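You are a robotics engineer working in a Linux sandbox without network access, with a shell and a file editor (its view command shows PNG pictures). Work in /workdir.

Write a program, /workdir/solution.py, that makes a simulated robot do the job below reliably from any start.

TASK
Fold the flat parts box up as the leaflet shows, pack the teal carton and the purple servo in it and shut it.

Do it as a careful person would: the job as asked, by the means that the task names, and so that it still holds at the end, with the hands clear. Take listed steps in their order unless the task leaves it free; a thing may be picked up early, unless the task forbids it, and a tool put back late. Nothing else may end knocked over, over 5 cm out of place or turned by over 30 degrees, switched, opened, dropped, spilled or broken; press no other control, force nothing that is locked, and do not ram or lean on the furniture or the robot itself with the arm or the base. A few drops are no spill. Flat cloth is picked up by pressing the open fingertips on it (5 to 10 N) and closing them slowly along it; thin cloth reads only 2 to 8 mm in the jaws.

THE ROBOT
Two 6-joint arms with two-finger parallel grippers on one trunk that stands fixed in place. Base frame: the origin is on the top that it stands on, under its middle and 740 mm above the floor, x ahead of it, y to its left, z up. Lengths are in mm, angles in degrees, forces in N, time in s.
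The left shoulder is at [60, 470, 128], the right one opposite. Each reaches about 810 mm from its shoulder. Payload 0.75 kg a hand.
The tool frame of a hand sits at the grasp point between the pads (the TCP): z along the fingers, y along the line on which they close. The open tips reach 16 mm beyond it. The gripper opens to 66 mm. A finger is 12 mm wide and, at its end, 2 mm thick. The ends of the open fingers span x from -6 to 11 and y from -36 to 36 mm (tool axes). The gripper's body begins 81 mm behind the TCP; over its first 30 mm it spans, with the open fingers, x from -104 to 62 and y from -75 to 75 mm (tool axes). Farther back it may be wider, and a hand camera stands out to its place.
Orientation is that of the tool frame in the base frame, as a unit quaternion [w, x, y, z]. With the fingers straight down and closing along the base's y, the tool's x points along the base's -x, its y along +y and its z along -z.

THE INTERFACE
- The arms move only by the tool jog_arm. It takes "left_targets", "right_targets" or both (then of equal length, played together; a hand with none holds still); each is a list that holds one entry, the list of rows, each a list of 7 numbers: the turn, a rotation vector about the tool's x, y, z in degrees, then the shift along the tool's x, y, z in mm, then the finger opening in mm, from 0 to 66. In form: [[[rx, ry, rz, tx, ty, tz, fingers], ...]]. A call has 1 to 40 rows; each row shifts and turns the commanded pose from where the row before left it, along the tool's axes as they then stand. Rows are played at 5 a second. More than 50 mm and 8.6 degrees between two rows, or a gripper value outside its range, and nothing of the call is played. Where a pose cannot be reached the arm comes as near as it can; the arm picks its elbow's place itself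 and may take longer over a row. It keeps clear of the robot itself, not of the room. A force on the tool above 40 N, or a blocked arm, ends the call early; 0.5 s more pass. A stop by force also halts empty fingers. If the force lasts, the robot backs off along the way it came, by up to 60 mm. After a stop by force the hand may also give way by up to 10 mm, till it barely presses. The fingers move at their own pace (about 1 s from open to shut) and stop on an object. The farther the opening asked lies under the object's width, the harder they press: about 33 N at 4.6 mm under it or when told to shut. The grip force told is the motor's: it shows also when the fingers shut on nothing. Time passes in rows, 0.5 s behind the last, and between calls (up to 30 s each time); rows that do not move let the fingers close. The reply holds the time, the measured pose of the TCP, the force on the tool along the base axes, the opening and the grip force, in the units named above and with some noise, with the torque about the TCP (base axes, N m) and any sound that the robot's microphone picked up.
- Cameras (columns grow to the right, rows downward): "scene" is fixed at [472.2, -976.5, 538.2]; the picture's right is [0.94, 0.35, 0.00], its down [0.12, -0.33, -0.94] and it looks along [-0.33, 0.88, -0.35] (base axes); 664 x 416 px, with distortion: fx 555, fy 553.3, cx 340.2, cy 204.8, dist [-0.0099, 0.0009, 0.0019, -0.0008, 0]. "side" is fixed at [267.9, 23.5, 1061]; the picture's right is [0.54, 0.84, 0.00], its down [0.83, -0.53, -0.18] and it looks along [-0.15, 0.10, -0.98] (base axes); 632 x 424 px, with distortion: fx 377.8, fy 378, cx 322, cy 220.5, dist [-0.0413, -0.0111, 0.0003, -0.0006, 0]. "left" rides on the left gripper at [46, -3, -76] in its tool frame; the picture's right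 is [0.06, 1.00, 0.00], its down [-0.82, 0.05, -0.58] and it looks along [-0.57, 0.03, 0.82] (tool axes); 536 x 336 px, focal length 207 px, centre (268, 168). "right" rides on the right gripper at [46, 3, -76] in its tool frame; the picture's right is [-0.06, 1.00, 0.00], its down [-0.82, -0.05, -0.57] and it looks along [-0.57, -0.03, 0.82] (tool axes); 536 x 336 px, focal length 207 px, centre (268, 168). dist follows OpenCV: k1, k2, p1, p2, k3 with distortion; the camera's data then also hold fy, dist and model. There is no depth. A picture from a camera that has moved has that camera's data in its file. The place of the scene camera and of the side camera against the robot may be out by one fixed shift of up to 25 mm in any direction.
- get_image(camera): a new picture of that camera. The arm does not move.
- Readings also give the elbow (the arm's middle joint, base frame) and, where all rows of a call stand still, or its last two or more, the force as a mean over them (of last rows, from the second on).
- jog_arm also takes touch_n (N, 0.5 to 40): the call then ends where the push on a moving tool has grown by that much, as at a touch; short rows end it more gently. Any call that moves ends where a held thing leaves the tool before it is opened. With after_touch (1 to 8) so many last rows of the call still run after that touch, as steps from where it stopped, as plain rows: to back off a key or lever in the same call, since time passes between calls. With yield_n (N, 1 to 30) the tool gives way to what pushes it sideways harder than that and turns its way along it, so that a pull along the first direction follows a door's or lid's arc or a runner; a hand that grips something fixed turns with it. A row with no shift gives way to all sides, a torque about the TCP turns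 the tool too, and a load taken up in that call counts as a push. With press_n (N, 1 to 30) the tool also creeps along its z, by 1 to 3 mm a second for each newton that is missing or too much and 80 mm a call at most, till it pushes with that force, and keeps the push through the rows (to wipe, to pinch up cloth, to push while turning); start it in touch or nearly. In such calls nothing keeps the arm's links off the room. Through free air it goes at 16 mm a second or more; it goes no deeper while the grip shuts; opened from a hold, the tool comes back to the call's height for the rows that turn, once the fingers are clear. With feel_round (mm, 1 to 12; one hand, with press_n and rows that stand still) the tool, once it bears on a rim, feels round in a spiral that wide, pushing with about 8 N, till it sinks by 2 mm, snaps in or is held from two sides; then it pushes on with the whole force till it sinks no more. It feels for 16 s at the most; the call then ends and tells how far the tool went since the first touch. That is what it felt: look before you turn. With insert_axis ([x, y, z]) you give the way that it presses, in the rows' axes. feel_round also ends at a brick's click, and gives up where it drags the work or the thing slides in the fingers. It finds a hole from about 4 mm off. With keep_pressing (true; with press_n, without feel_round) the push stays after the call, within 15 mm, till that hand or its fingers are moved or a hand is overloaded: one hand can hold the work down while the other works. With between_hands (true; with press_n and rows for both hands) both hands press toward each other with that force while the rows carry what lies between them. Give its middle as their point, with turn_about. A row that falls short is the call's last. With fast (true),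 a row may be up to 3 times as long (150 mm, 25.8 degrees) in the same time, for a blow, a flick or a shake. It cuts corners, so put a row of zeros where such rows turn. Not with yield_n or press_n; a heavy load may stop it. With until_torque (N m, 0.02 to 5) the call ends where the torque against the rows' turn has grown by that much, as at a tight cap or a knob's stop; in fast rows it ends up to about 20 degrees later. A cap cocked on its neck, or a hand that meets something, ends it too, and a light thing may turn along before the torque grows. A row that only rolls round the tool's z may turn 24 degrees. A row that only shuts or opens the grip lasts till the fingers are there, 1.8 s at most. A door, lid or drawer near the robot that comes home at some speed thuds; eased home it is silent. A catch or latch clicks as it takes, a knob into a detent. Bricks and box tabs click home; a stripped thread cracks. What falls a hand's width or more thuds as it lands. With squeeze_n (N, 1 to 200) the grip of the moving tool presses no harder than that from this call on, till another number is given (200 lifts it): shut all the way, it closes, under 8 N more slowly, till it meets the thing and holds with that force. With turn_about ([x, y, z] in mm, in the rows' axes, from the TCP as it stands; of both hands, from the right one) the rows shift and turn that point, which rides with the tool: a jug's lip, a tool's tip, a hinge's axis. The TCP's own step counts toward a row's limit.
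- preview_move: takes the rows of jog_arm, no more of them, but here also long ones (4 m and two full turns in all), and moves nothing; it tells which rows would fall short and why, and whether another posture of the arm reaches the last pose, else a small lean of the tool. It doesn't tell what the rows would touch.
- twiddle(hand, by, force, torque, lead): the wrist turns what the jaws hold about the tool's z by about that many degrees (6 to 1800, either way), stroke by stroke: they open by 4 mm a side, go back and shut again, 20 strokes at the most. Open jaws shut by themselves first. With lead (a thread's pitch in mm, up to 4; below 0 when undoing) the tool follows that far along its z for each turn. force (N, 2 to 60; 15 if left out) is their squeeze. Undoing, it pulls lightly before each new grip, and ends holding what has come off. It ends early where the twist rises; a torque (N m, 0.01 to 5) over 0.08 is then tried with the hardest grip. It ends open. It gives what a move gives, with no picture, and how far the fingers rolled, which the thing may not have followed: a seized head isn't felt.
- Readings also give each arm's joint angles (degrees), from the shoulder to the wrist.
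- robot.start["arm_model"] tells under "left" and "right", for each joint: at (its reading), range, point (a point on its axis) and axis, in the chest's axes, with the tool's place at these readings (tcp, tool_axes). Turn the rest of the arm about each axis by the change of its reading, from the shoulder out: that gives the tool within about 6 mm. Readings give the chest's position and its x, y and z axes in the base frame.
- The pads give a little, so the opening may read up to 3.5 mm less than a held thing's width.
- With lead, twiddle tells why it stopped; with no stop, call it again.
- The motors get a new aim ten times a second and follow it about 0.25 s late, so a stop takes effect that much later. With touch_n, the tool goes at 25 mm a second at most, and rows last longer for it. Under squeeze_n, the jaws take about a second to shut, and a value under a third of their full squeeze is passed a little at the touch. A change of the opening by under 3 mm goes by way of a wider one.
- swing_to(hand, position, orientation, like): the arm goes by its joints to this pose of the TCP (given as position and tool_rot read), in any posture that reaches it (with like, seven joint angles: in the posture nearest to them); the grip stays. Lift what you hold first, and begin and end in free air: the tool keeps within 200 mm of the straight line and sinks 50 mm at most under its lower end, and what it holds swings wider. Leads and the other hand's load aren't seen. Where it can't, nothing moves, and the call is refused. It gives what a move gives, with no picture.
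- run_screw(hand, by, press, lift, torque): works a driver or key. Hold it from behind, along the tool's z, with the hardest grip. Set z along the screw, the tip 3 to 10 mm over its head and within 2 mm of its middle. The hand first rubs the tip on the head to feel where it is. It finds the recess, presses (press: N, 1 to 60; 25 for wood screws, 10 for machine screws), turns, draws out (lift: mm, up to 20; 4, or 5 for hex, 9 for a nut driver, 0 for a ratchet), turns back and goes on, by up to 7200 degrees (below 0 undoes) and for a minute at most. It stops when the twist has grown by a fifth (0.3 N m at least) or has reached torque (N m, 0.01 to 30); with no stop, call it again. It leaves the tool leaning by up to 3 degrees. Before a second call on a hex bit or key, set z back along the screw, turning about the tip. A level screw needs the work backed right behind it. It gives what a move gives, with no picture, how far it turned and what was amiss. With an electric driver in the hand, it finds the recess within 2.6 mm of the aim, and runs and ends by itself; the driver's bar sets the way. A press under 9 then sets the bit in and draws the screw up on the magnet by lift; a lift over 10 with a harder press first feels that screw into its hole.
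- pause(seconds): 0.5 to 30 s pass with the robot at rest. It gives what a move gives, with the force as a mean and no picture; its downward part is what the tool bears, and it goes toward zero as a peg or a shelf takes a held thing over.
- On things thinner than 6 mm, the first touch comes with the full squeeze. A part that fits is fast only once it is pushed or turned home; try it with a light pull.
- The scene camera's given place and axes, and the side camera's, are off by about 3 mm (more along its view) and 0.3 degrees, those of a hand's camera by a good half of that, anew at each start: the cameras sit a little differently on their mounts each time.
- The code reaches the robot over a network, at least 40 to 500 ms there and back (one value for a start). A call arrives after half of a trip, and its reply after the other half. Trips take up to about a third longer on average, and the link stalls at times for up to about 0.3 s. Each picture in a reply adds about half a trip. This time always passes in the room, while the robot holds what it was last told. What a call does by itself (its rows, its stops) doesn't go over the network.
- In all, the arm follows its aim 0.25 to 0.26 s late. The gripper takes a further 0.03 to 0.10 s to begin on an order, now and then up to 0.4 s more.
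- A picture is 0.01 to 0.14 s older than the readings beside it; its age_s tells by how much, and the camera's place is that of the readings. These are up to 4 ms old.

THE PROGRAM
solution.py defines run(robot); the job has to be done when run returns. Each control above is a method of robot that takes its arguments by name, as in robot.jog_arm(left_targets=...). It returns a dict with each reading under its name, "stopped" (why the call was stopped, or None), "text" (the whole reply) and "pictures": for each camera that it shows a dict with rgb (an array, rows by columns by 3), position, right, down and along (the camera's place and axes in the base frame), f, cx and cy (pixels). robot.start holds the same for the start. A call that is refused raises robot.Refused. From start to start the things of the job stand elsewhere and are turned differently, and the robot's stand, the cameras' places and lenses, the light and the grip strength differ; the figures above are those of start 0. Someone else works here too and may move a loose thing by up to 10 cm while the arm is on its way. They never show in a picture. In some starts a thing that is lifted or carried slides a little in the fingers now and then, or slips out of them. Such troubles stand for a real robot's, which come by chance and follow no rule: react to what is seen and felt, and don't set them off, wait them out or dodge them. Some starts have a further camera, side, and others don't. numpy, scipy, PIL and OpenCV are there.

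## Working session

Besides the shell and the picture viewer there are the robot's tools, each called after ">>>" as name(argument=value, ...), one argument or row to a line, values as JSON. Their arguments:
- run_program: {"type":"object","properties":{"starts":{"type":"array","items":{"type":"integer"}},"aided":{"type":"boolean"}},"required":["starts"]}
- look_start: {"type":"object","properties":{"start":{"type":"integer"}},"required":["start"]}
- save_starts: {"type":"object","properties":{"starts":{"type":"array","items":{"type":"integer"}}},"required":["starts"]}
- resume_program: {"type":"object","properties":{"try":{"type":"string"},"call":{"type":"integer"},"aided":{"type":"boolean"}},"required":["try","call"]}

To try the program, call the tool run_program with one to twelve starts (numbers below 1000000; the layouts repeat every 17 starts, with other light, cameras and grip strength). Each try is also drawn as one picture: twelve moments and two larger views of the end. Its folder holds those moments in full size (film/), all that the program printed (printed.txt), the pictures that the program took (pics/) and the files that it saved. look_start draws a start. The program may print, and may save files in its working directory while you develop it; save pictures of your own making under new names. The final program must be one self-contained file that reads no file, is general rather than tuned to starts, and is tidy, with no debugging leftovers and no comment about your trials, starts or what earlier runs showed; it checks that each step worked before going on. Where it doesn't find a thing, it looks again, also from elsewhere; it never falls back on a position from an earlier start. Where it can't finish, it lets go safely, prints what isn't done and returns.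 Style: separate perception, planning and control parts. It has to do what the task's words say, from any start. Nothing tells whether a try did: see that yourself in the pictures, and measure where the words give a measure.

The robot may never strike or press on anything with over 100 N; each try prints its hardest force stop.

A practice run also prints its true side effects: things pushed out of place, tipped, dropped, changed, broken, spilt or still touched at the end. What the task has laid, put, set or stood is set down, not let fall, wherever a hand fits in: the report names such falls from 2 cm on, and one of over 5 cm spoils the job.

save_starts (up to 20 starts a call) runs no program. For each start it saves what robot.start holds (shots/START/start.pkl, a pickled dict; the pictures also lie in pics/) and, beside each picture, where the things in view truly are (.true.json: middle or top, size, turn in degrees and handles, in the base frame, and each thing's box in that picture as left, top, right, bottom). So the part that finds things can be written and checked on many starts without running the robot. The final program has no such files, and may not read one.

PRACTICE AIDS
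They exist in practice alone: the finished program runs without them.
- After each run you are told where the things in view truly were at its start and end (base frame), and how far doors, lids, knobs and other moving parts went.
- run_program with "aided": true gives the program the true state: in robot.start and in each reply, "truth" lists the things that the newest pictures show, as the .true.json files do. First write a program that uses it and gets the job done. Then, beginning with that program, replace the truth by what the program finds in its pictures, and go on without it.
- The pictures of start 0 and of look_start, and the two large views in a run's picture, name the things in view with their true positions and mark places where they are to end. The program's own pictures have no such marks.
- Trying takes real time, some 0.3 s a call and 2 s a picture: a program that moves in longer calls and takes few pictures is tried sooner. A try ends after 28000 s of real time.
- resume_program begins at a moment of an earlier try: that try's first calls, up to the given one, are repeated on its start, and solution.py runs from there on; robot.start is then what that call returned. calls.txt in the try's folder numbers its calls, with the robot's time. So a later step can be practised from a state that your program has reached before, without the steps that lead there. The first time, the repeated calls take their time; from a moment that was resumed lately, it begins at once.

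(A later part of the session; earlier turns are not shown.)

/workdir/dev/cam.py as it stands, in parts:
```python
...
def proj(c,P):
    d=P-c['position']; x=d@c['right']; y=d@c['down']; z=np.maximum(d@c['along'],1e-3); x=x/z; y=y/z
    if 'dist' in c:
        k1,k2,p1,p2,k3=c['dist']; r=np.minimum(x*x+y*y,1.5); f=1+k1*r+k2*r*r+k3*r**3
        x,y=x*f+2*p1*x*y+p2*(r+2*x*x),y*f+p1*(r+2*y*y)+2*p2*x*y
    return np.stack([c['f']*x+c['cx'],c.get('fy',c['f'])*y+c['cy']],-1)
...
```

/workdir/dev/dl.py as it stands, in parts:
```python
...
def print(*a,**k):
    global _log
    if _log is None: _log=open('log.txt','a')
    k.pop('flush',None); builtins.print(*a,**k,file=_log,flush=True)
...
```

```bash
cd /workdir; ls; ls dev runs; cat dev/dl.py; cat dev/ops.py; cat solution.py
```

```text
dev
pics
runs
shots
solution.py
start0
tmp
dev:
L
__pycache__
cam.py
dl.py
kin.py
mont.py
ops.py

runs:
002_start4
003_start4
004_start12
005_start12
006_start12
007_start12
008_start12
009_start12
010_start12
011_start12
012_start12
013_start12
013_start29
014_start0
014_start25
014_start44
015_start12
"""development helpers"""
import os, time, sys, pickle
import numpy as np
from scipy.spatial.transform import Rotation as Rot
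np.set_printoptions(precision=1, suppress=True, linewidth=200)
DOWN=np.diag([-1.,1,-1])
import builtins
_log=None
def print(*a,**k):
    global _log
    if _log is None: _log=open('log.txt','a')
    k.pop('flush',None); builtins.print(*a,**k,file=_log,flush=True)
def unit(v): v=np.asarray(v,float); return v/np.linalg.norm(v)
def rot(axis,deg): return Rot.from_rotvec(unit(axis)*deg,degrees=True).as_matrix()
def frame(z,y=None,x=None):
    z=unit(z)
    if y is not None:
        y=np.asarray(y,float); y=unit(y-z*(y@z)); return np.column_stack([np.cross(y,z),y,z])
    x=np.asarray(x,float); x=unit(x-z*(x@z)); return np.column_stack([x,np.cross(z,x),z])
def pose(r,h):
    w,x,y,z=r[h+'_tool_rot']
    return np.array(r[h+'_position'],float), Rot.from_quat([x,y,z,w]).as_matrix()
def rv(R): return Rot.from_matrix(R).as_rotvec(degrees=True)
class Dev:
    quiet=True
    def __init__(s,robot):
        s.robot=robot; s.r=robot.start; s.log=[]; s.t0=time.time(); s.truth={}
        if 'left_position' not in s.r:
            s.r=robot.pause(seconds=0.5)
        s.cmd={h:pose(s.r,h) for h in('left','right')}
        s.g={h:(66 if s.r[h+'_gripper_width']>64 else 0 if s.r[h+'_gripper_force']>3 or s.r[h+'_gripper_width']<1.5 else s.r[h+'_gripper_width']) for h in('left','right')}
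        s.note(robot.start); s.n=0
    def note(s,r):
        for t in r.get('truth') or []: s.truth[t['name'].replace('flat parts box','').strip() or 'box']=t
    def pose(s,h): return pose(s.r,h)
    def sync(s,h): s.cmd[h]=s.pose(h)
    def seg(s,p,R,p1,R1,g,n):
        v=rv(R.T@R1); rows=[]; Rc=R.copy()
        for i in range(n):
            rows.append([float(a) for a in [*(v/n),*(Rc.T@((p1-p)/n)),g]])
            Rc=Rc@Rot.from_rotvec(v/n,degrees=True).as_matrix()
        return rows
    def go(s,step=30,astep=7,tag='',**kw):
        """left=[(p,R,g),...] waypoints; None keeps"""
        ways={h:kw.pop(h) for h in('left','right') if h in kw}
        start={h:s.cmd[h][0] for h in ways}
        rows={h:[] for h in ways}; cur={h:(*s.cmd[h],s.g[h]) for h in ways}
        for i in range(max(map(len,ways.values()))):
            nxt={}; n=1
            for h,w in ways.items():
                t=w[i] if i<len(w) else (None,None,None)
                t=tuple(t)+(None,)*(3-len(t))
                nxt[h]=tuple(c if a is None else (np.asarray(a,float) if k<2 else a) for k,(a,c) in enumerate(zip(t,cur[h])))
                n=max(n,int(np.ceil(np.linalg.norm(nxt[h][0]-cur[h][0])/step-1e-6)),int(np.ceil(np.linalg.norm(rv(cur[h][1].T@nxt[h][1]))/astep-1e-6)))
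            for h in ways:
                rows[h]+=s.seg(cur[h][0],cur[h][1],*nxt[h],n)
            cur=nxt
        N=len(next(iter(rows.values())))
        for k in range(0,N,40):
            s.r=s.robot.jog_arm(**{h+'_targets':[rows[h][k:k+40]] for h in rows},**kw)
            if s.r['stopped']: break
        for h in ways:
            s.cmd[h]=cur[h][:2]; s.g[h]=cur[h][2]
        s.show(tag,ways)
        pickle.dump(dict(tag=tag,cmd=dict(s.cmd),kw=kw,r={k:v for k,v in s.r.items() if k not in('pictures',)}),open('moves.pkl','ab'))
        st=s.r['stopped'] or ''
        for h in ways:
            p,R=s.pose(h); c=s.cmd[h][0]
            if 'as much as was asked' in st and np.linalg.norm(c-start[h])>1:
                u=unit(c-start[h]); s.cmd[h]=(c+u*((p-c)@u),s.cmd[h][1])
            elif st or 'yield_n' in kw or h+' hand out of reach' in s.r['text']: s.sync(h)
            elif 'press_n' in kw:
                u=s.cmd[h][1]@unit(kw.get('insert_axis',[0,0,1])); s.cmd[h]=(c+u*((p-c)@u),s.cmd[h][1])
        return s.r
    def show(s,tag,hands=('left','right')):
        r=s.r
        extra=[l[:200] for l in r['text'].split('\n') if not l.startswith(('time','left_','right_','chest','left joints','right joints','stopped in','stops so far'))]
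        for h in hands:
            p,R=s.pose(h)
            if s.quiet and not r['stopped'] and not extra and tag in('','over','pre','up','back','off','  settle'): continue
            print(f"[{r['time']:.0f}] {tag} {h[0]} {s.inbox(h)} dp{(p-s.cmd[h][0]).round().astype(int)} F{np.array(r[h+'_ft_force']).round().astype(int)} g{r[h+'_gripper_width']}/{r[h+'_gripper_force']} q{np.array(r[h+'_joint angles'])[[0,1,3,4,5,6]].round().astype(int)}", (r['stopped'] or '').replace('the force on the tool','F')[8:70], [e for e in extra if not e.startswith(('stopped in','stops so far'))] or '',flush=True)
    def pic(s,*cams,tag=''):
        seen={}
        for c in cams:
            r=s.robot.get_image(camera=c); s.note(r)
            for t in r.get('truth') or []: seen[t['name'].replace('flat parts box','').strip() or 'box']=t
            s.n+=1
            pickle.dump(dict(cam=c,pic=r['pictures'][c],truth=r.get('truth'),r={k:v for k,v in s.r.items() if k not in('pictures','text')},tag=tag),open(f'shot{s.n:03d}_{c}.pkl','wb'))
        b=seen.get('box')
        print('   PIC',s.n,tag,b and (*b['centre'],b['yaw'],b.get('tilt')),' '.join(''.join(w[0] for w in k.split())+'=%.0f'%t['now'] for k,t in sorted(seen.items()) if 'now' in t and abs(t['now'])>0.5),flush=True)
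        return r
    def press(s,h,n,axis=(0,0,-1),ways=None,rows=6,**kw):
        ax=s.cmd[h][1].T@unit(axis)
        return s.go(**{h:ways or [(None,)]*rows},press_n=n,insert_axis=[float(a) for a in ax],**kw)
    def settle(s,h,tol=2.5,n=2):
        for i in range(n):
            p,R=s.pose(h); t=s.cmd[h]
            if np.linalg.norm(p-t[0])<tol: return
            s.cmd[h]=(p,t[1]); s.go(**{h:[t]},tag='  settle')
    def preview(s,h,p,R):
        t=s.robot.preview_move(**{h+'_targets':[s.seg(*s.cmd[h],np.asarray(p,float),R,s.g[h],20)]})['text']; print('   preview',np.round(p),t[:260])
    def wait(s,t): s.r=s.robot.pause(seconds=t)
    fy=0
    def inbox(s,h):
        if 'box' not in s.truth: return s.pose(h)[0]
        P,B=s.box(); p,R=s.pose(h); return B.T@(p+R@[0,s.fy*s.r[h+'_gripper_width']/2,15.5]-P(0,0,0))
    def box(s):
        b=s.truth['box']; B=rot([0,0,1],b['yaw']); c=np.array([*b['centre'][:2],0.])
        return (lambda x,y,z: c+B@np.array([x,y,z],float)),B
def tcp(tip,R,fy=0,fx=0):
    return np.asarray(tip,float)-R@np.array([fx,fy,15.5])
from dl import *
def lean(B,dx,dy,x):
    """tool whose body leans by dx, dy degrees toward box +X, +Y"""
    return frame(B@[-np.tan(np.radians(dx)),-np.tan(np.radians(dy)),-1],x=B@np.array(x,float))
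def hold(d,h,x,y,dy,n=20):
    P,B=d.box(); R=lean(B,0,dy,[0,np.sign(dy),0]); d.fy=0
    d.go(**{h:[(tcp(P(x,y,110),R),R,0)]},step=45,tag='over')
    d.go(**{h:[(tcp(P(x,y,8),R),)]},tag='over')
    d.press(h,n,keep_pressing=True,rows=10,tag='hold')
def lift(d,h,z=130,g=None): d.go(**{h:[(np.array([*d.pose(h)[0][:2],z]),None,g)]},tag='up')
def side(d,N,s,Y=5,top=146,tilt=25):
    P,B=d.box()
    R=lean(B,tilt*s,0,[0,1,0]); d.fy=sg=np.sign(R[:,1]@B@[s,0,0])
    T=lambda x,z,g=66: (tcp(P(s*x,Y,z),R,sg*g/2),R,g)
    def A(a,r=42,g=66):
        a=np.radians(a); return T(91.5+r*np.cos(a)+1.5*np.sin(a),1.5+r*np.sin(a),g)
    d.go(**{N:[T(158,80)]},tag='over',step=45); d.pic(N); P,B=d.box()
    d.go(**{N:[T(158,8)]},tag='over'); d.settle(N)
    d.press(N,3,rows=6,tag='table')
    z=d.inbox(N)[2]
    d.go(**{N:[T(130,z),T(124,z+12),T(119,z+26),T(114,z+42)]},step=4,tag='lift')
    d.go(**{N:[A(a,44,g) for a,g in zip(np.linspace(75,top,6),(60,50,40,30,20,20))]},step=8,tag='fold')
    d.wait(4); d.pic(N)
    d.go(**{N:[A(110,44,20),A(80,44,20),T(125,60,20),T(125,100,20)]},step=25,tag='back'); d.pic(N)
def ear(d,h,sx,sy,gap=24,dx=0,dy=10):
    P,B=d.box(); d.fy=0
    def I(x,y,g,z=34,k=0):
        R=lean(B,-sx*dx*k,dy*sy*(1-k*(dx>0)),[0,sy,0]); return (tcp(P(sx*(x+g/2),sy*y,z),R),R,g)
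    d.go(**{h:[I(116,112,4,95,1)]},tag='over',step=45); d.pic(h); P,B=d.box()
    d.go(**{h:[I(116,112,4,34,1)]},tag='over'); d.settle(h)
    d.go(**{h:[I(100,116,4,k=1),I(78,111,30,k=.6),I(63,95,46,k=.2),I(59,78,46),I(62,62,42),I(68,52,35)]},step=10,tag='sweep')
    d.go(**{h:[I(102-gap,52,gap)]},step=4,tag='pinch'); d.wait(3); d.pic(h)
    d.go(**{h:[I(64,56,44),I(56,80,54),I(56,92,54),I(56,92,54,100)]},step=20,tag='off'); d.pic(h)
def drag(d,h,goal,at=(0,20)):
    P,B=d.box(); R=lean(B,0,0,[0,1,0]); d.fy=0
    d.go(**{h:[(P(*at,200),R,0),(tcp(P(*at,8),R),R,0)]},step=45,tag='over')
    c=d.cmd[h][0]; v=np.array([*goal,0])-P(0,0,0); v*=1+12/np.linalg.norm(v)
    d.press(h,8,ways=[(None,)]*5+[(c+v,)],step=8,tag='drag')
    d.go(**{h:[(d.pose(h)[0]+[0,0,12],)]},tag='up'); lift(d,h,130,66); d.pic(h)
import sys; sys.path.insert(0,'/workdir/dev')
from ops import *
def run(robot):
    d=Dev(robot); N,F='right','left'
    drag(d,N,(150,-175))
    for p in((0,0,150),(0,-60,100),(0,-100,60),(-80,0,280),(60,-380,60)): d.preview(N,p,frame([0,0,-1],x=[0,-1,0]))
    P,B=d.box()
    d.go(right=[(P(-140,20,130),lean(B,-25,0,[0,1,0]))],step=45)
    hold(d,F,20,-25,-28)
    side(d,N,-1)
    d.go(right=[(P(-60,130,130),lean(B,0,10,[0,1,0])),(P(100,110,130),lean(B,10,10,[0,1,0]))],step=45)
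    lift(d,F,60); hold(d,F,-20,-25,-28)
    side(d,N,1)
    d.go(right=[(P(110,120,130),lean(B,0,10,[0,1,0]))],step=45)
    lift(d,F,60); hold(d,F,0,-55,-28,15)
    ear(d,N,1,1); d.go(right=[(P(0,140,130),lean(B,0,10,[0,1,0]))],step=45); ear(d,N,-1,1); d.pic('scene')
```

```bash
cd /workdir; cat dev/kin.py dev/cam.py dev/mont.py dev/L; ls shots/0 shots/0/pics start0 start0/pics; cat shots/0/pics/*scene*.true.json | head -80
```

```text
import numpy as np
from scipy.spatial.transform import Rotation as Rot
class Chain:
    def __init__(s,m,chest=np.array([0,0,128.])):
        i=[0,1,3,4,5,6]
        s.at=np.array(m['at'])[i]; s.rng=np.array(m['range'])[i]; s.pt=np.array(m['point'])[i]+chest
        s.ax=np.array(m['axis'])[i]; s.ax/=np.linalg.norm(s.ax,axis=1)[:,None]
        s.tcp=np.array(m['tcp'])+chest; s.R=Rot.from_matrix(np.array(m['tool_axes']).T).as_matrix()
    def fk(s,q):
        R=np.eye(3); t=np.zeros(3); pts=[]; axs=[]
        for k in range(6):
            pts.append(R@s.pt[k]+t); axs.append(R@s.ax[k])
            Q=Rot.from_rotvec(axs[-1]*np.radians(q[k]-s.at[k])).as_matrix()
            t=Q@(t-pts[-1])+pts[-1]; R=Q@R
        p=R@s.tcp+t; pts=np.array(pts); axs=np.array(axs)
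        J=np.vstack([np.cross(axs,p-pts).T,axs.T])
        return p,R@s.R,J,pts
import numpy as np,cv2
def proj(c,P):
    d=P-c['position']; x=d@c['right']; y=d@c['down']; z=np.maximum(d@c['along'],1e-3); x=x/z; y=y/z
    if 'dist' in c:
        k1,k2,p1,p2,k3=c['dist']; r=np.minimum(x*x+y*y,1.5); f=1+k1*r+k2*r*r+k3*r**3
        x,y=x*f+2*p1*x*y+p2*(r+2*x*x),y*f+p1*(r+2*y*y)+2*p2*x*y
    return np.stack([c['f']*x+c['cx'],c.get('fy',c['f'])*y+c['cy']],-1)
def top(c,x0,x1,y0,y1,s,z=0):
    Y,X=np.meshgrid(np.arange(y1,y0,-s),np.arange(x0,x1,s),indexing='ij')
    uv=proj(c,np.stack([X,Y,0*X+z],-1)).astype(np.float32)-.5
    return cv2.remap(np.ascontiguousarray(c['rgb'][...,::-1]),uv[...,0],uv[...,1],cv2.INTER_LINEAR)
import sys,glob,cv2,numpy as np,os
run=sorted(glob.glob('/workdir/runs/*'))[-1] if sys.argv[1]=='last' else glob.glob('/workdir/runs/%03d_*'%int(sys.argv[1]))[0]
fs=sorted(f for f in glob.glob(run+'/pics/*.png') if not os.path.basename(f).startswith('000'))
sel=sys.argv[2] if len(sys.argv)>2 else ':'
if sel.isalpha(): fs=[f for f in fs if sel in os.path.basename(f)]; sel=sys.argv[4] if len(sys.argv)>4 else ':'
fs=eval('fs[%s]'%sel) if ':' in sel else [fs[int(i)] for i in sel.split(',')]
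cols=int(sys.argv[3]) if len(sys.argv)>3 else 3
W=1800//cols if cols>1 else 1400; H=int(W*.64)
ims=[]
for f in fs:
    a=cv2.resize(cv2.imread(f),(W,H),interpolation=cv2.INTER_CUBIC); cv2.putText(a,os.path.basename(f)[:-4],(5,20),0,.6,(0,255,255),2); ims.append(a)
while len(ims)%cols: ims.append(ims[0]*0)
cv2.imwrite('/workdir/tmp/m.png',np.vstack([np.hstack(ims[i:i+cols]) for i in range(0,len(ims),cols)]))
print(run,len(fs))
#!/bin/bash
n=$(ls -d /workdir/runs/* | tail -1 | sed 's/.*runs\///; s/_.*//')
for r in /workdir/runs/${1:-$n}_*; do echo $r; sed 's/  */ /g; s/\[ /[/g' $r/log.txt | cut -c1-${W:-230}; tail -1 $r/calls.txt; done
shots/0:
pics
start.pkl

shots/0/pics:
000_left.json
000_left.png
000_left.true.json
000_right.json
000_right.png
000_right.true.json
000_scene.json
000_scene.png
000_scene.true.json
000_side.json
000_side.png
000_side.true.json

start0:
pics

start0/pics:
000_left.json
000_left.png
000_right.json
000_right.png
000_scene.json
000_scene.png
000_side.json
000_side.png
{"time_s": 0.0, "things": [{"name": "flat parts box", "centre": [28.0, 209.0, 2.0], "size": [183.0, 163.0, 3.0], "yaw": -16.0, "tilt": 0, "foot_top_z": [0.0, 3.0], "box": [302, 208, 385, 247]}, {"name": "teal carton", "centre": [113.0, -177.0, 8.0], "size": [82.0, 52.0, 16.0], "yaw": -47.0, "tilt": 0, "foot_top_z": [0.0, 16.0], "box": [284, 290, 325, 325]}, {"name": "flat parts box inside", "top": [28.0, 210.0, 3.0], "size": [156.0, 126.0], "yaw": -16.0}, {"name": "purple servo", "centre": [115.0, -29.0, 10.0], "size": [54.0, 43.0, 20.0], "yaw": -61.0, "tilt": 0, "foot_top_z": [0.0, 20.0], "box": [323, 261, 344, 280]}, {"name": "flat parts box right front ear", "centre": [115.0, 72.0, 2.0], "handles": [[104.0, 52.0, 2.0]], "moves": "turns", "axis": [-0.96, 0.27, 0.0], "pivot": [123.0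, 101.0, 2.0], "now": -0.0, "shut_open": [90.0, 0.0], "box": [334, 246, 369, 261]}, {"name": "flat parts box right side", "centre": [144.0, 176.0, 2.0], "moves": "turns", "axis": [-0.27, -0.96, 0.0], "pivot": [116.0, 184.0, 2.0], "now": -0.0, "shut_open": [90.0, 0.0], "box": [348, 225, 405, 253]}, {"name": "flat parts box right lid wing", "centre": [192.0, 391.0, 2.0], "handles": [[215.0, 399.0, 2.0]], "moves": "turns", "axis": [-0.27, -0.96, 0.0], "pivot": [170.0, 393.0, 2.0], "now": 0.0, "shut_open": [90.0, 0.0], "box": [398, 201, 436, 217]}, {"name": "flat parts box lid flap", "centre": [113.0, 514.0, 2.0], "handles": [[118.0, 531.0, 2.0]], "moves": "turns", "axis": [0.96, -0.27, 0.0], "pivot": [106.0, 490.0, 2.0], "now": 0.0, "shut_open": [90.0, 0.0], "box": [415, 193, 427, 200]}, {"name": "flat parts box right back ear", "centre": [173.0, 280.0, 2.0], "handles": [[175.0, 303.0, 2.0]], "moves": "turns", "axis": [0.96, -0.27, 0.0], "pivot": [165.0, 251.0, 2.0], "now": 0.0, "shut_open": [90.0, 0.0], "box": [387, 217, 413, 229]}, {"name": "flat parts box lid", "centre": [86.0, 417.0, 2.0], "moves": "turns", "axis": [0.96, -0.27, 0.0], "pivot": [65.0, 343.0, 2.0], "now": 0.0, "shut_open": [90.0, 0.0], "box": [342, 198, 425, 216]}, {"name": "flat parts box front wall", "centre": [-2.0, 102.0, 2.0], "moves": "turns", "axis": [-0.96, 0.27, 0.0], "pivot": [6.0, 130.0, 2.0], "now": -0.0, "shut_open": [90.0, 0.0], "box": [269, 234, 348, 257]}, {"name": "flat parts box wall top", "centre": [-11.0, 71.0, 2.0], "moves": "turns", "axis": [-0.96, 0.27, 0.0], "pivot": [-10.0, 74.0, 2.0], "now": -0.0, "shut_open": [90.0, 0.0], "box": [313, 249, 330, 257]}, {"name": "flat parts box inner wall", "centre": [-20.0, 40.0, 2.0], "handles": [[-25.0, 20.0, 2.0]], "moves": "turns", "axis": [-0.96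, 0.27, 0.0], "pivot": [-12.0, 68.0, 2.0], "now": -0.0, "shut_open": [90.0, 0.0], "box": [253, 237, 329, 266]}, {"name": "flat parts box back wall", "centre": [57.0, 315.0, 2.0], "moves": "turns", "axis": [0.96, -0.27, 0.0], "pivot": [49.0, 287.0, 2.0], "now": -0.0, "shut_open": [90.0, 0.0], "box": [328, 202, 398, 225]}, {"name": "flat parts box left lid wing", "centre": [-19.0, 450.0, 2.0], "handles": [[-34.0, 468.0, 2.0]], "moves": "turns", "axis": [0.27, 0.96, 0.0], "pivot": [2.0, 440.0, 2.0], "now": 0.0, "shut_open": [90.0, 0.0], "box": [339, 196, 348, 202]}]}
```

View /workdir/start0/pics/000_scene.png

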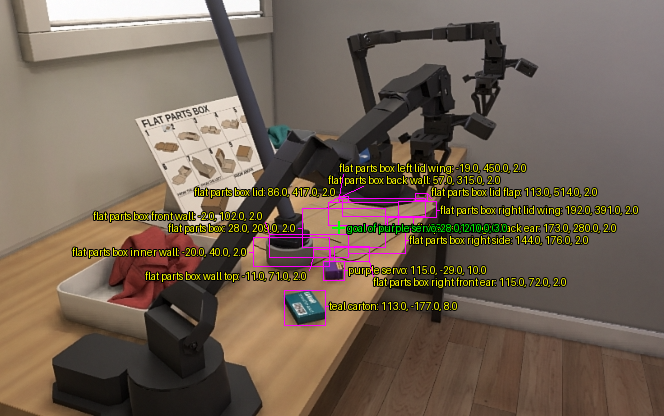

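```bash
cd /workdir; ls runs/015_start12 runs/015_start12/film runs/014_start25 | head -100; dev/L 015
```

```text
runs/014_start25:
arm.pkl
calls.txt
film
film.png
log.txt
moves.pkl
pics
printed.txt
shot001_right.pkl
shot002_right.pkl
shot003_right.pkl
shot004_right.pkl
shot005_right.pkl
shot006_right.pkl
shot007_right.pkl
shot008_right.pkl
shot009_right.pkl
shot010_right.pkl
shot011_right.pkl
shot012_right.pkl
shot013_right.pkl
shot014_right.pkl
shot015_left.pkl
shot016_left.pkl
shot017_left.pkl
shot018_left.pkl
shot019_left.pkl
shot020_left.pkl
shot021_left.pkl
shot022_left.pkl
shot023_left.pkl
shot024_left.pkl
shot025_left.pkl
shot026_left.pkl
shot027_left.pkl
shot028_left.pkl
solution.py

runs/015_start12:
calls.txt
film
film.png
log.txt
moves.pkl
pics
printed.txt
shot001_right.pkl
shot002_right.pkl
shot003_right.pkl
shot004_right.pkl
shot005_right.pkl
shot006_right.pkl
shot007_right.pkl
shot008_right.pkl
shot009_right.pkl
shot010_right.pkl
shot011_right.pkl
shot012_right.pkl
shot013_right.pkl
shot014_scene.pkl
solution.py

runs/015_start12/film:
00_0s.png
01_13s.png
02_24s.png
03_33s.png
04_46s.png
05_58s.png
06_73s.png
07_86s.png
08_96s.png
09_102s.png
10_116s.png
11_117s.png
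/workdir/runs/015_start12
[7] drag r [-8.1 65.6 3.2] dp[1 12 -5] F[1 11 11] g0.3/25.3 q[72 1 133 0 44 -10] 
 PIC 1 (151.0, -174.0, 2.0, 171.0, 0) 
 preview [0 0 150] right hand would fall short: row 16, 17, 18, 19, 20 (row 16: the arm would meet the robot's body; short by 11.0 mm and 0.0 degrees; no clear posture reaches the last pose from here)
 preview [0 -60 100] right hand would fall short: row 20 (row 20: the arm would meet the robot's body; short by 6.0 mm and 0.0 degrees; no clear posture reaches the last pose from here; it does with the tool turned by [0.0, 15.0, 
 preview [0 -100 60] right hand would fall short: row 19, 20 (row 19: the arm would meet the robot's body; short by 9.0 mm and 0.0 degrees; no clear posture reaches the last pose from here; it does with the tool turned by [0.0, 15
 preview [-80 0 280] right hand would fall short: row 16, 17, 18, 19, 20 (row 16: the arm would meet the robot's body; short by 17.0 mm and 0.0 degrees; no clear posture reaches the last pose from here)
 preview [60 -380 60] right hand would fall short: row 17, 18, 19, 20 (row 17: the arm would meet the robot's body; short by 7.0 mm and 0.0 degrees; no clear posture reaches the last pose from here)
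[22] hold l [13.7 -16.7 8.9] dp[5 -9 1] F[0 4 21] g0.0/24.3 q[80 43 70 13 39 -28] 
 PIC 2 (152.0, -183.0, 2.0, 171.0, 0) 
[28] table r [-157.9 5.4 3.3] dp[0 -1 -5] F[3 2 2] g65.9/0.0 q[39 19 108 19 71 -52] 
[33] lift r [-113.9 8.7 36.9] dp[0 -3 -8] F[4 2 -6] g65.9/0.0 q[44 11 113 20 74 -46] 
[36] fold r [-58.1 5.8 27.2] dp[2 -1 1] F[2 0 5] g19.9/0.2 q[49 10 119 23 66 -44] 
 PIC 3 (144.0, -186.0, 2.0, 170.0, 0) 
 PIC 4 (144.0, -186.0, 2.0, 170.0, 0) 
[53] hold l [-28.4 -16.2 9.1] dp[6 -9 1] F[0 1 21] g0.0/24.2 q[76 48 59 15 44 -31] 
 PIC 5 (146.0, -196.0, 2.0, 169.0, 0) 
[58] table r [156.4 6.1 4.6] dp[1 -1 -3] F[-1 -1 6] g65.7/0.0 q[113 10 122 -24 64 47] 
[63] lift r [110.3 10.5 39.1] dp[2 -6 -7] F[-1 1 -8] g65.9/0.0 q[106 2 125 -25 68 38] 
[66] fold r [54.1 7.3 27.5] dp[1 -3 1] F[-2 0 5] g19.9/0.1 q[100 2 130 -28 60 37] 
 PIC 6 (146.0, -197.0, 2.0, 169.0, 0) rs=1
 PIC 7 (146.0, -197.0, 2.0, 169.0, 0) rs=1
[79] over l [-8. -47.5 9.8] dp[6 -8 2] F[-2 3 0] g0.0/0.1 q[77 43 69 16 41 -34] in row 4 (left hand): F passed its limit at 40 N (the readings 
[82] hold l [-10.9 -40.8 9.6] dp[2 -7 0] F[-1 6 17] g0.0/0.1 q[77 43 69 17 38 -35] 
 PIC 8 (148.0, -209.0, 2.0, 169.0, 0) rs=1
[91] sweep r [86.8 54.9 34. ] dp[-2 -2 0] F[0 -6 1] g35.3/0.0 q[96 -20 148 -6 44 20] 
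[92] pinch r [90.7 53.7 33.7] dp[-1 -1 0] F[1 -7 0] g24.2/0.1 q[97 -20 148 -6 43 22] 
 PIC 9 (148.0, -209.0, 2.0, 169.0, 0) rs=1
 PIC 10 (148.0, -209.0, 2.0, 169.0, 0) rs=1
 PIC 11 (148.0, -210.0, 2.0, 169.0, 0) rs=1
[108] sweep r [-83.5 56.8 30.9] dp[-3 -4 -3] F[-4 -6 1] g35.4/0.1 q[45 -14 144 8 42 -40] 
[109] pinch r [-87.3 54.7 31.5] dp[-3 -2 -2] F[-5 -6 -1] g24.2/0.2 q[45 -14 143 8 42 -40] 
 PIC 12 (148.0, -210.0, 2.0, 169.0, 0) rs=1
 PIC 13 (148.0, -210.0, 2.0, 169.0, 0) rs=1
 PIC 14 (148.0, -210.0, 2.0, 169.0, 0) rs=1
69 116.3 s get_image
```

```bash
cd /workdir; cat > tmp/m2.py <<'E'
import cv2,glob,numpy as np,sys
fs=[]
for s,idx in((0,[16,19,22]),(25,[2,5,18]),(44,[2,8,20])):
    a=sorted(f for f in glob.glob(f'runs/014_start{s}/pics/*.png') if '000_' not in f)
    fs+=[a[i] for i in idx]
ims=[cv2.imread(f) for f in fs]
cv2.imwrite('tmp/m.png',np.vstack([np.hstack(ims[i:i+3]) for i in range(0,9,3)]))
E
python3 tmp/m2.py; cat runs/014_start25/solution.py
```

```text
import sys; sys.path.insert(0,'/workdir/dev')
from ops import *
def run(robot):
    d=Dev(robot); P,B=d.box(); c=P(0,0,0); m=1 if c[1]<0 else -1
    N,F=('right','left') if m>0 else ('left','right')
    pickle.dump(robot.start['arm_model'],open('arm.pkl','wb'))
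    rng=np.random.default_rng(int(abs(c[0])))
    Q=lambda x,y,z: np.array([x,m*y,z],float)
    up=lambda h: d.go(**{h:[(np.array([*d.cmd[h][0][:2],330.]),)]})
    up(N); up(F)
    Rn=frame([0,0,-1],x=Q(0,-1,0)); Rf=frame([0,0,-1],x=Q(0,1,0))
    d.go(**{F:[(Q(170,200,300),Rf)]},step=45); d.go(**{N:[(Q(170,-200,300),Rn)]},step=45)
    for h,R0,ys in((N,Rn,(-260,-130)),(F,Rf,(-110,-20))):
        for i in range(14):
            R=rot([0,1,0],rng.uniform(-22,22))@rot([m if h==N else -m,0,0],rng.uniform(0,25) if h==N else rng.uniform(20,40))@rot([0,0,1],rng.uniform(-70,70))@R0
            p=Q(rng.uniform(135,200),rng.uniform(*ys),rng.uniform(70,260))
            d.go(**{h:[(p,R)]+[(None,)]*3},step=45,tag='cal'); d.pic(h)
        d.go(**{h:[(Q(200,-330 if h==N else 200,330),R0)]},step=45)
```

View /workdir/tmp/m.png

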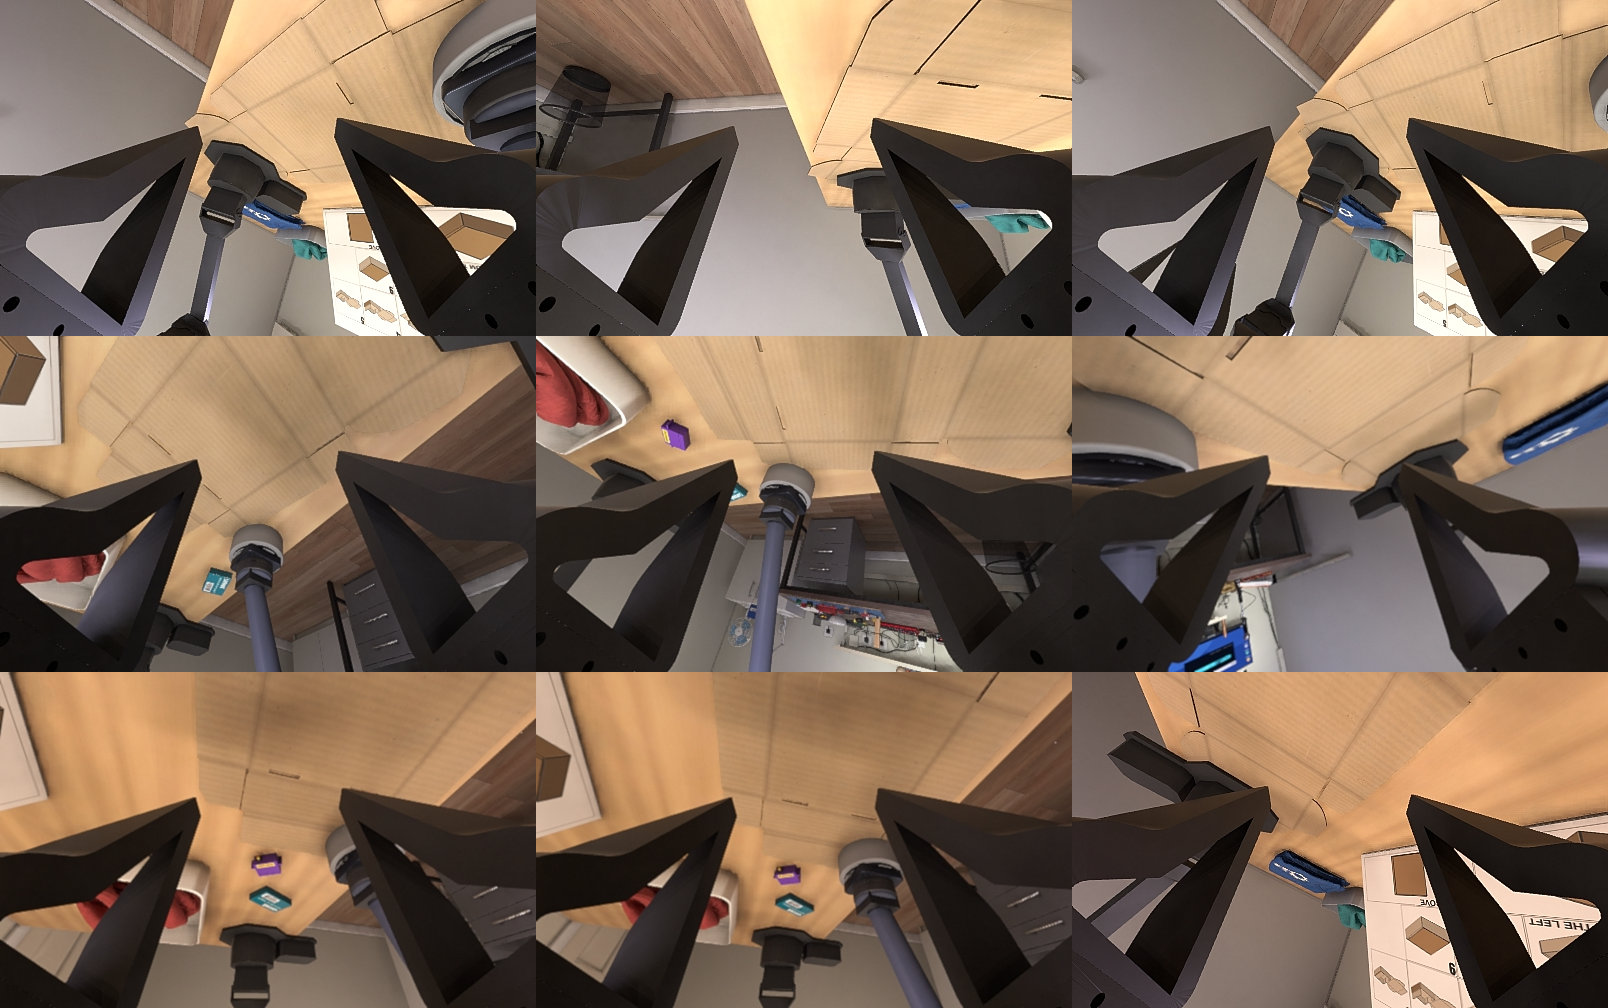

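```bash
cd /workdir; cat > dev/fit0.py <<'E'
import numpy as np,cv2,pickle,glob,sys
from scipy.spatial.transform import Rotation as Rot
from scipy.ndimage import gaussian_filter1d, maximum_filter1d
sys.path.insert(0,'/workdir/dev')
from cam import proj
np.set_printoptions(precision=1,suppress=True,linewidth=200)
def mirror(L): return L+[((-a[0],a[1]),(-b[0],b[1])) for a,b in L]
CREASE=[((-91,y),(91,y)) for y in(-81.5,81.5)]+[((-86,y),(86,y)) for y in(139.5,-143.3)]+[((-80,292.3),(80,292.3))]+mirror([((91.5,-78),(91.5,78)),((94,78.2),(148,78.2)),((94,-78.2),(148,-78.2)),((86,143),(86,284))])
SLIT=mirror([((92,83),(92,137)),((92,-83),(92,-137)),((30,-75),(64,-75))])
def ring(p): return list(zip(p[:-1],p[1:]))
half=[(0,-202),(86,-202),(88,-147)],[(93,-137),(138,-137),(148,-117),(148,-80)],[(150,-78),(150,78)],[(148,80),(148,117),(138,137),(93,137)],[(136,200),(136,266)],[(82,294),(71,341),(0,341)]
OUT=[s for p in half for s in ring(p)]; OUT+=[((-b[0],b[1]),(-a[0],a[1])) for a,b in OUT]
def samples(step=14):
    P=[];T=[];K=[]
    for k,L in enumerate((CREASE,SLIT,OUT)):
        for a,b in L:
            a=np.array(a,float);b=np.array(b,float);l=np.linalg.norm(b-a);n=max(1,round(l/step))
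            for i in range(n): P.append([*(a+(b-a)*(i+.5)/n),3]);T.append([*((b-a)/n),0]);K.append(k)
    return np.array(P),np.array(T),np.array(K)
def moved(c,tcp,x):
    R=Rot.from_rotvec(x[3:],degrees=True).as_matrix(); c=dict(c)
    c['position']=tcp+x[:3]+R@(np.array(c['position'])-tcp)
    for k in('right','down','along'): c[k]=R@np.array(c[k])
    return c
def feats(rgb):
    L=np.log(rgb.astype(np.float32)+8)
    return np.dstack([L[...,1],L[...,2]-L[...,1]])
def fit(c,tcp,B,o,x0=None,sig=np.array([6,6,6,3,3,3.]),rng=np.random.default_rng(0),dbg=None):
    P,T,K=samples(); P=P@B.T+o; T=T@B.T; Nn=np.cross(T,[0,0,1]); Nn/=np.linalg.norm(Nn,axis=1)[:,None]
    F=feats(c['rgb']); rgb=c['rgb'].astype(float)
    ok=((rgb[...,0]>70)&(rgb[...,0]>1.15*rgb[...,2])).astype(np.uint8); ok=cv2.erode(cv2.morphologyEx(ok,cv2.MORPH_CLOSE,np.ones((5,5))),np.ones((3,3))).astype(np.float32)
    x=np.zeros(6) if x0 is None else x0.copy(); C=np.diag(sig**2.)
    for it,S in enumerate((30,24,14,8,5)):
        cc=moved(c,tcp,x); u=proj(cc,P); t=proj(cc,P+T/2)-proj(cc,P-T/2); n=np.c_[t[:,1],-t[:,0]]; n/=np.linalg.norm(n,axis=1)[:,None]+1e-9
        sc=((proj(cc,P+Nn)-u)*n).sum(1); n*=np.sign(sc)[:,None]; sc=abs(sc)
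        J=np.stack([((proj(moved(c,tcp,x+.1*e),P)-u)*n).sum(1)*10 for e in np.eye(6)],1)
        s=np.arange(-S-8,S+8.1,.5)
        G=(u[:,None,None]+n[:,None,None]*s[None,:,None,None]+t[:,None,None]*np.linspace(-.45,.45,7)[None,None,:,None]-.5).astype(np.float32).reshape(len(P),-1,2)
        G=np.clip(G,-99,999)
        V=cv2.remap(F,G,None,cv2.INTER_LINEAR).reshape(len(P),len(s),7,2).mean(2)
        W=cv2.remap(ok,G,None,cv2.INTER_LINEAR).reshape(len(P),len(s),7).min(2)
        W=-maximum_filter1d(-W,9,axis=1)*((P-cc['position'])@cc['along']>30)[:,None]*(sc>.25)[:,None]
        g=lambda v,sg,o:gaussian_filter1d(v,sg*2,1,order=o,truncate=5)*(sg*2)**o
        V=V-V.mean(1,keepdims=True)
        rid=np.where((sc>1.1)[:,None],g(V[...,0],2.4,2),g(V[...,0],1.4,2)); thin=g(V[...,0],1,2)
        r=np.where((K==0)[:,None],rid/.012,np.where((K==1)[:,None],thin/.02,np.maximum(-g(V[...,1],1.2,1)/.015,thin/.04)))
        r=np.tanh(r)*W
        mean=np.zeros(6); Cs=C if it==0 else C*(.5,.2,.03,.005)[it-1]
        for k in range(8):
            w=max(.5,S/8*.75**k); rs=gaussian_filter1d(r.clip(0),w*2,1)*np.sqrt(w+.5)
            D=mean+rng.standard_normal((1500,6))@np.linalg.cholesky(Cs).T; D[0]=mean
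            idx=np.clip(np.rint((D@J.T-s[0])*2).astype(int),0,len(s)-1)
            val=rs[np.arange(len(P)),idx].sum(1)-.15*(((x+D)/sig)**2).sum(1)
            e=D[np.argsort(-val)[:60]]; mean=e.mean(0); Cs=np.cov(e.T)*1.3+np.eye(6)*1e-6
        x=x+mean
    d=J@mean; near=abs(s[None]-d[:,None])<2; j=np.where(near,r,-9).argmax(1); q=r[np.arange(len(P)),j]; vis=W[np.arange(len(P)),j]>.5
    good=(q>.4)&(abs(s[j]-d)<1.5)
    H=J[good].T@J[good]/.5**2; cov=np.linalg.inv(H+np.diag(1/sig**2))
    if dbg is not None:
        im=cv2.resize(c['rgb'][...,::-1],None,fx=2,fy=2); uu=proj(moved(c,tcp,x),P)
        for p,a,b in zip(uu,good,vis):
            if b: cv2.circle(im,tuple((p*2).astype(int)),2,(0,160,0) if a else(0,0,255),-1)
        dbg.append(im[:400])
    return x,cov,good.sum(),vis.sum()
def load(f):
    s=pickle.load(open(f,'rb')); c=s['pic']; h=s['cam']
    for k in('position','right','down','along'): c[k]=np.array(c[k],float)
    return s,c,h
if __name__=='__main__':
    out=[]
    for run in sorted(glob.glob('/workdir/runs/014*')):
        fs=sorted(glob.glob(run+'/shot*.pkl')); b=[t for f in fs for t in load(f)[0]['truth'] or [] if t['name']=='flat parts box'][0]
        B=Rot.from_euler('z',b['yaw'],degrees=True).as_matrix(); o=np.array([*b['centre'][:2],0.]); dbg=[]
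        for f in fs:
            s,c,h=load(f); tcp=np.array(s['r'][h+'_position'])
            x,cov,g,v=fit(c,tcp,B,o,dbg=dbg); out.append((f,h,x,cov,g,v,B,o))
            if run.endswith('25'): print(f[-14:-4],tcp.round(),x,np.sqrt(np.diag(cov)),g,v)
        cv2.imwrite('/workdir/tmp/f%s.png'%run[-2:],cv2.resize(np.vstack([np.hstack(dbg[i:i+2]) for i in(0,2,16,18)]),None,fx=.85,fy=.85))
    pickle.dump(out,open('/workdir/tmp/fits.pkl','wb'))
E
time python3 dev/fit0.py
```

```text
t001_right [ 174. -166.  262.] [ 1.4  8.1  0.4  2.  -1.9  2.9] [1.6 0.9 0.5 0.2 0.2 0.1] 77 93
t002_right [ 192. -190.   96.] [-3.8  8.4  3.  -0.4 -3.4  2.9] [0.3 0.2 0.2 0.1 0.1 0.1] 84 97
t003_right [ 139. -234.  210.] [-4.9  9.6 -1.6  1.1 -0.8  3.9] [0.6 0.4 0.3 0.1 0.1 0.1] 108 143
t004_right [ 142. -251.  149.] [-2.9  7.4 -0.9  1.8 -3.1  3.1] [0.4 0.3 0.3 0.1 0.1 0. ] 106 121
t005_right [ 142. -179.  174.] [-1.1  8.6 -1.6  1.1 -0.1  4.2] [0.6 0.4 0.2 0.1 0.1 0.1] 90 116
t006_right [ 197. -178.  203.] [ 2.4  4.1 -4.5  2.5 -1.4  2.9] [0.9 0.6 0.4 0.1 0.2 0.1] 88 108
t007_right [ 175. -233.  193.] [-5.6  9.6  0.7  0.1 -1.8  3.9] [0.6 0.3 0.3 0.1 0.1 0.1] 116 137
t008_right [ 153. -168.  250.] [ 2.7  8.3 -1.8  0.2  1.   4.8] [1.  0.8 0.3 0.2 0.2 0.1] 92 127
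t009_right [ 162. -225.  162.] [-5.8 10.5  0.4  0.9 -2.1  3.4] [0.6 0.3 0.2 0.1 0.1 0.1] 103 125
t010_right [ 198. -187.  121.] [-9.1  8.1  1.6 -1.2 -1.7  4.9] [0.6 0.7 0.2 0.1 0.2 0.1] 61 68
t011_right [ 189. -230.  138.] [-0.1  5.4 -2.7  2.4 -2.3  2.8] [0.4 0.2 0.3 0.1 0.1 0.1] 101 118
t012_right [ 179. -246.  127.] [-8.7  8.1  2.1 -0.3 -2.6  3.5] [0.4 0.2 0.3 0.1 0.1 0.1] 99 115
t013_right [ 148. -232.  155.] [-2.1  9.  -2.3  2.  -2.   3.3] [0.4 0.2 0.2 0.1 0.1 0. ] 106 136
t014_right [ 173. -191.   95.] [-3.1  7.7 -1.1  1.3 -2.3  3.4] [0.2 0.2 0.1 0.1 0.1 0.1] 88 103
ot015_left [174. -63. 211.] [-2.2  0.5  2.1 -4.3  1.1  0.2] [0.8 0.5 0.5 0.1 0.2 0.1] 101 116
ot016_left [144. -53. 140.] [-3.3 -1.6  9.4 -3.   0.4  0.9] [0.4 0.3 0.3 0.1 0.1 0.1] 100 114
ot017_left [138. -94. 172.] [-6.6 -5.2  7.5 -3.3  1.3 -0.7] [0.5 0.4 0.4 0.1 0.1 0. ] 104 119
ot018_left [191. -33.  91.] [-6.8 -6.8  6.1 -3.2  1.2 -0.3] [0.3 0.2 0.2 0.1 0.1 0. ] 86 117
ot019_left [154. -58. 119.] [ 2.7 -4.6  6.9 -2.9  0.1  1.8] [0.4 0.2 0.3 0.1 0.1 0.1] 103 112
ot020_left [174. -91. 186.] [-7.2 -6.5  8.  -3.1  1.  -0.9] [0.5 0.4 0.3 0.1 0.1 0. ] 110 123
ot021_left [159. -58.  73.] [-6.5 -2.5  8.9 -3.   0.8  0.3] [0.2 0.1 0.1 0.1 0.1 0.1] 87 96
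ot022_left [184. -31.  82.] [-4.8 -4.2  8.6 -3.   0.1  0.9] [0.3 0.1 0.2 0.1 0.1 0. ] 93 110
ot023_left [193. -42. 220.] [-8.2 -4.8  7.9 -2.8  0.4  0.1] [0.8 0.5 0.6 0.1 0.1 0.1] 110 126
ot024_left [170. -51. 164.] [-0.8 -2.6 10.5 -2.3 -0.2  1.5] [0.5 0.5 0.4 0.1 0.1 0.1] 109 111
ot025_left [186. -36. 215.] [-8.7 -1.4 10.5 -2.4  0.9 -0.6] [0.8 0.6 0.6 0.1 0.1 0.1] 100 105
ot026_left [142. -76. 155.] [-5.6 -5.6 10.1 -2.4  0.3  0.6] [0.5 0.5 0.3 0.1 0.1 0.1] 94 99
ot027_left [160. -96.  80.] [-2.1 -4.8  9.4 -2.9  0.1  0.9] [0.3 0.3 0.2 0.1 0.1 0.1] 85 90
ot028_left [154. -86. 107.] [-10.3  -0.5   6.9  -2.5   1.7  -0.8] [0.3 0.2 0.2 0.1 0.1 0.1] 99 108
real	0m39.944s
user	1m15.525s
sys	0m0.627s
```

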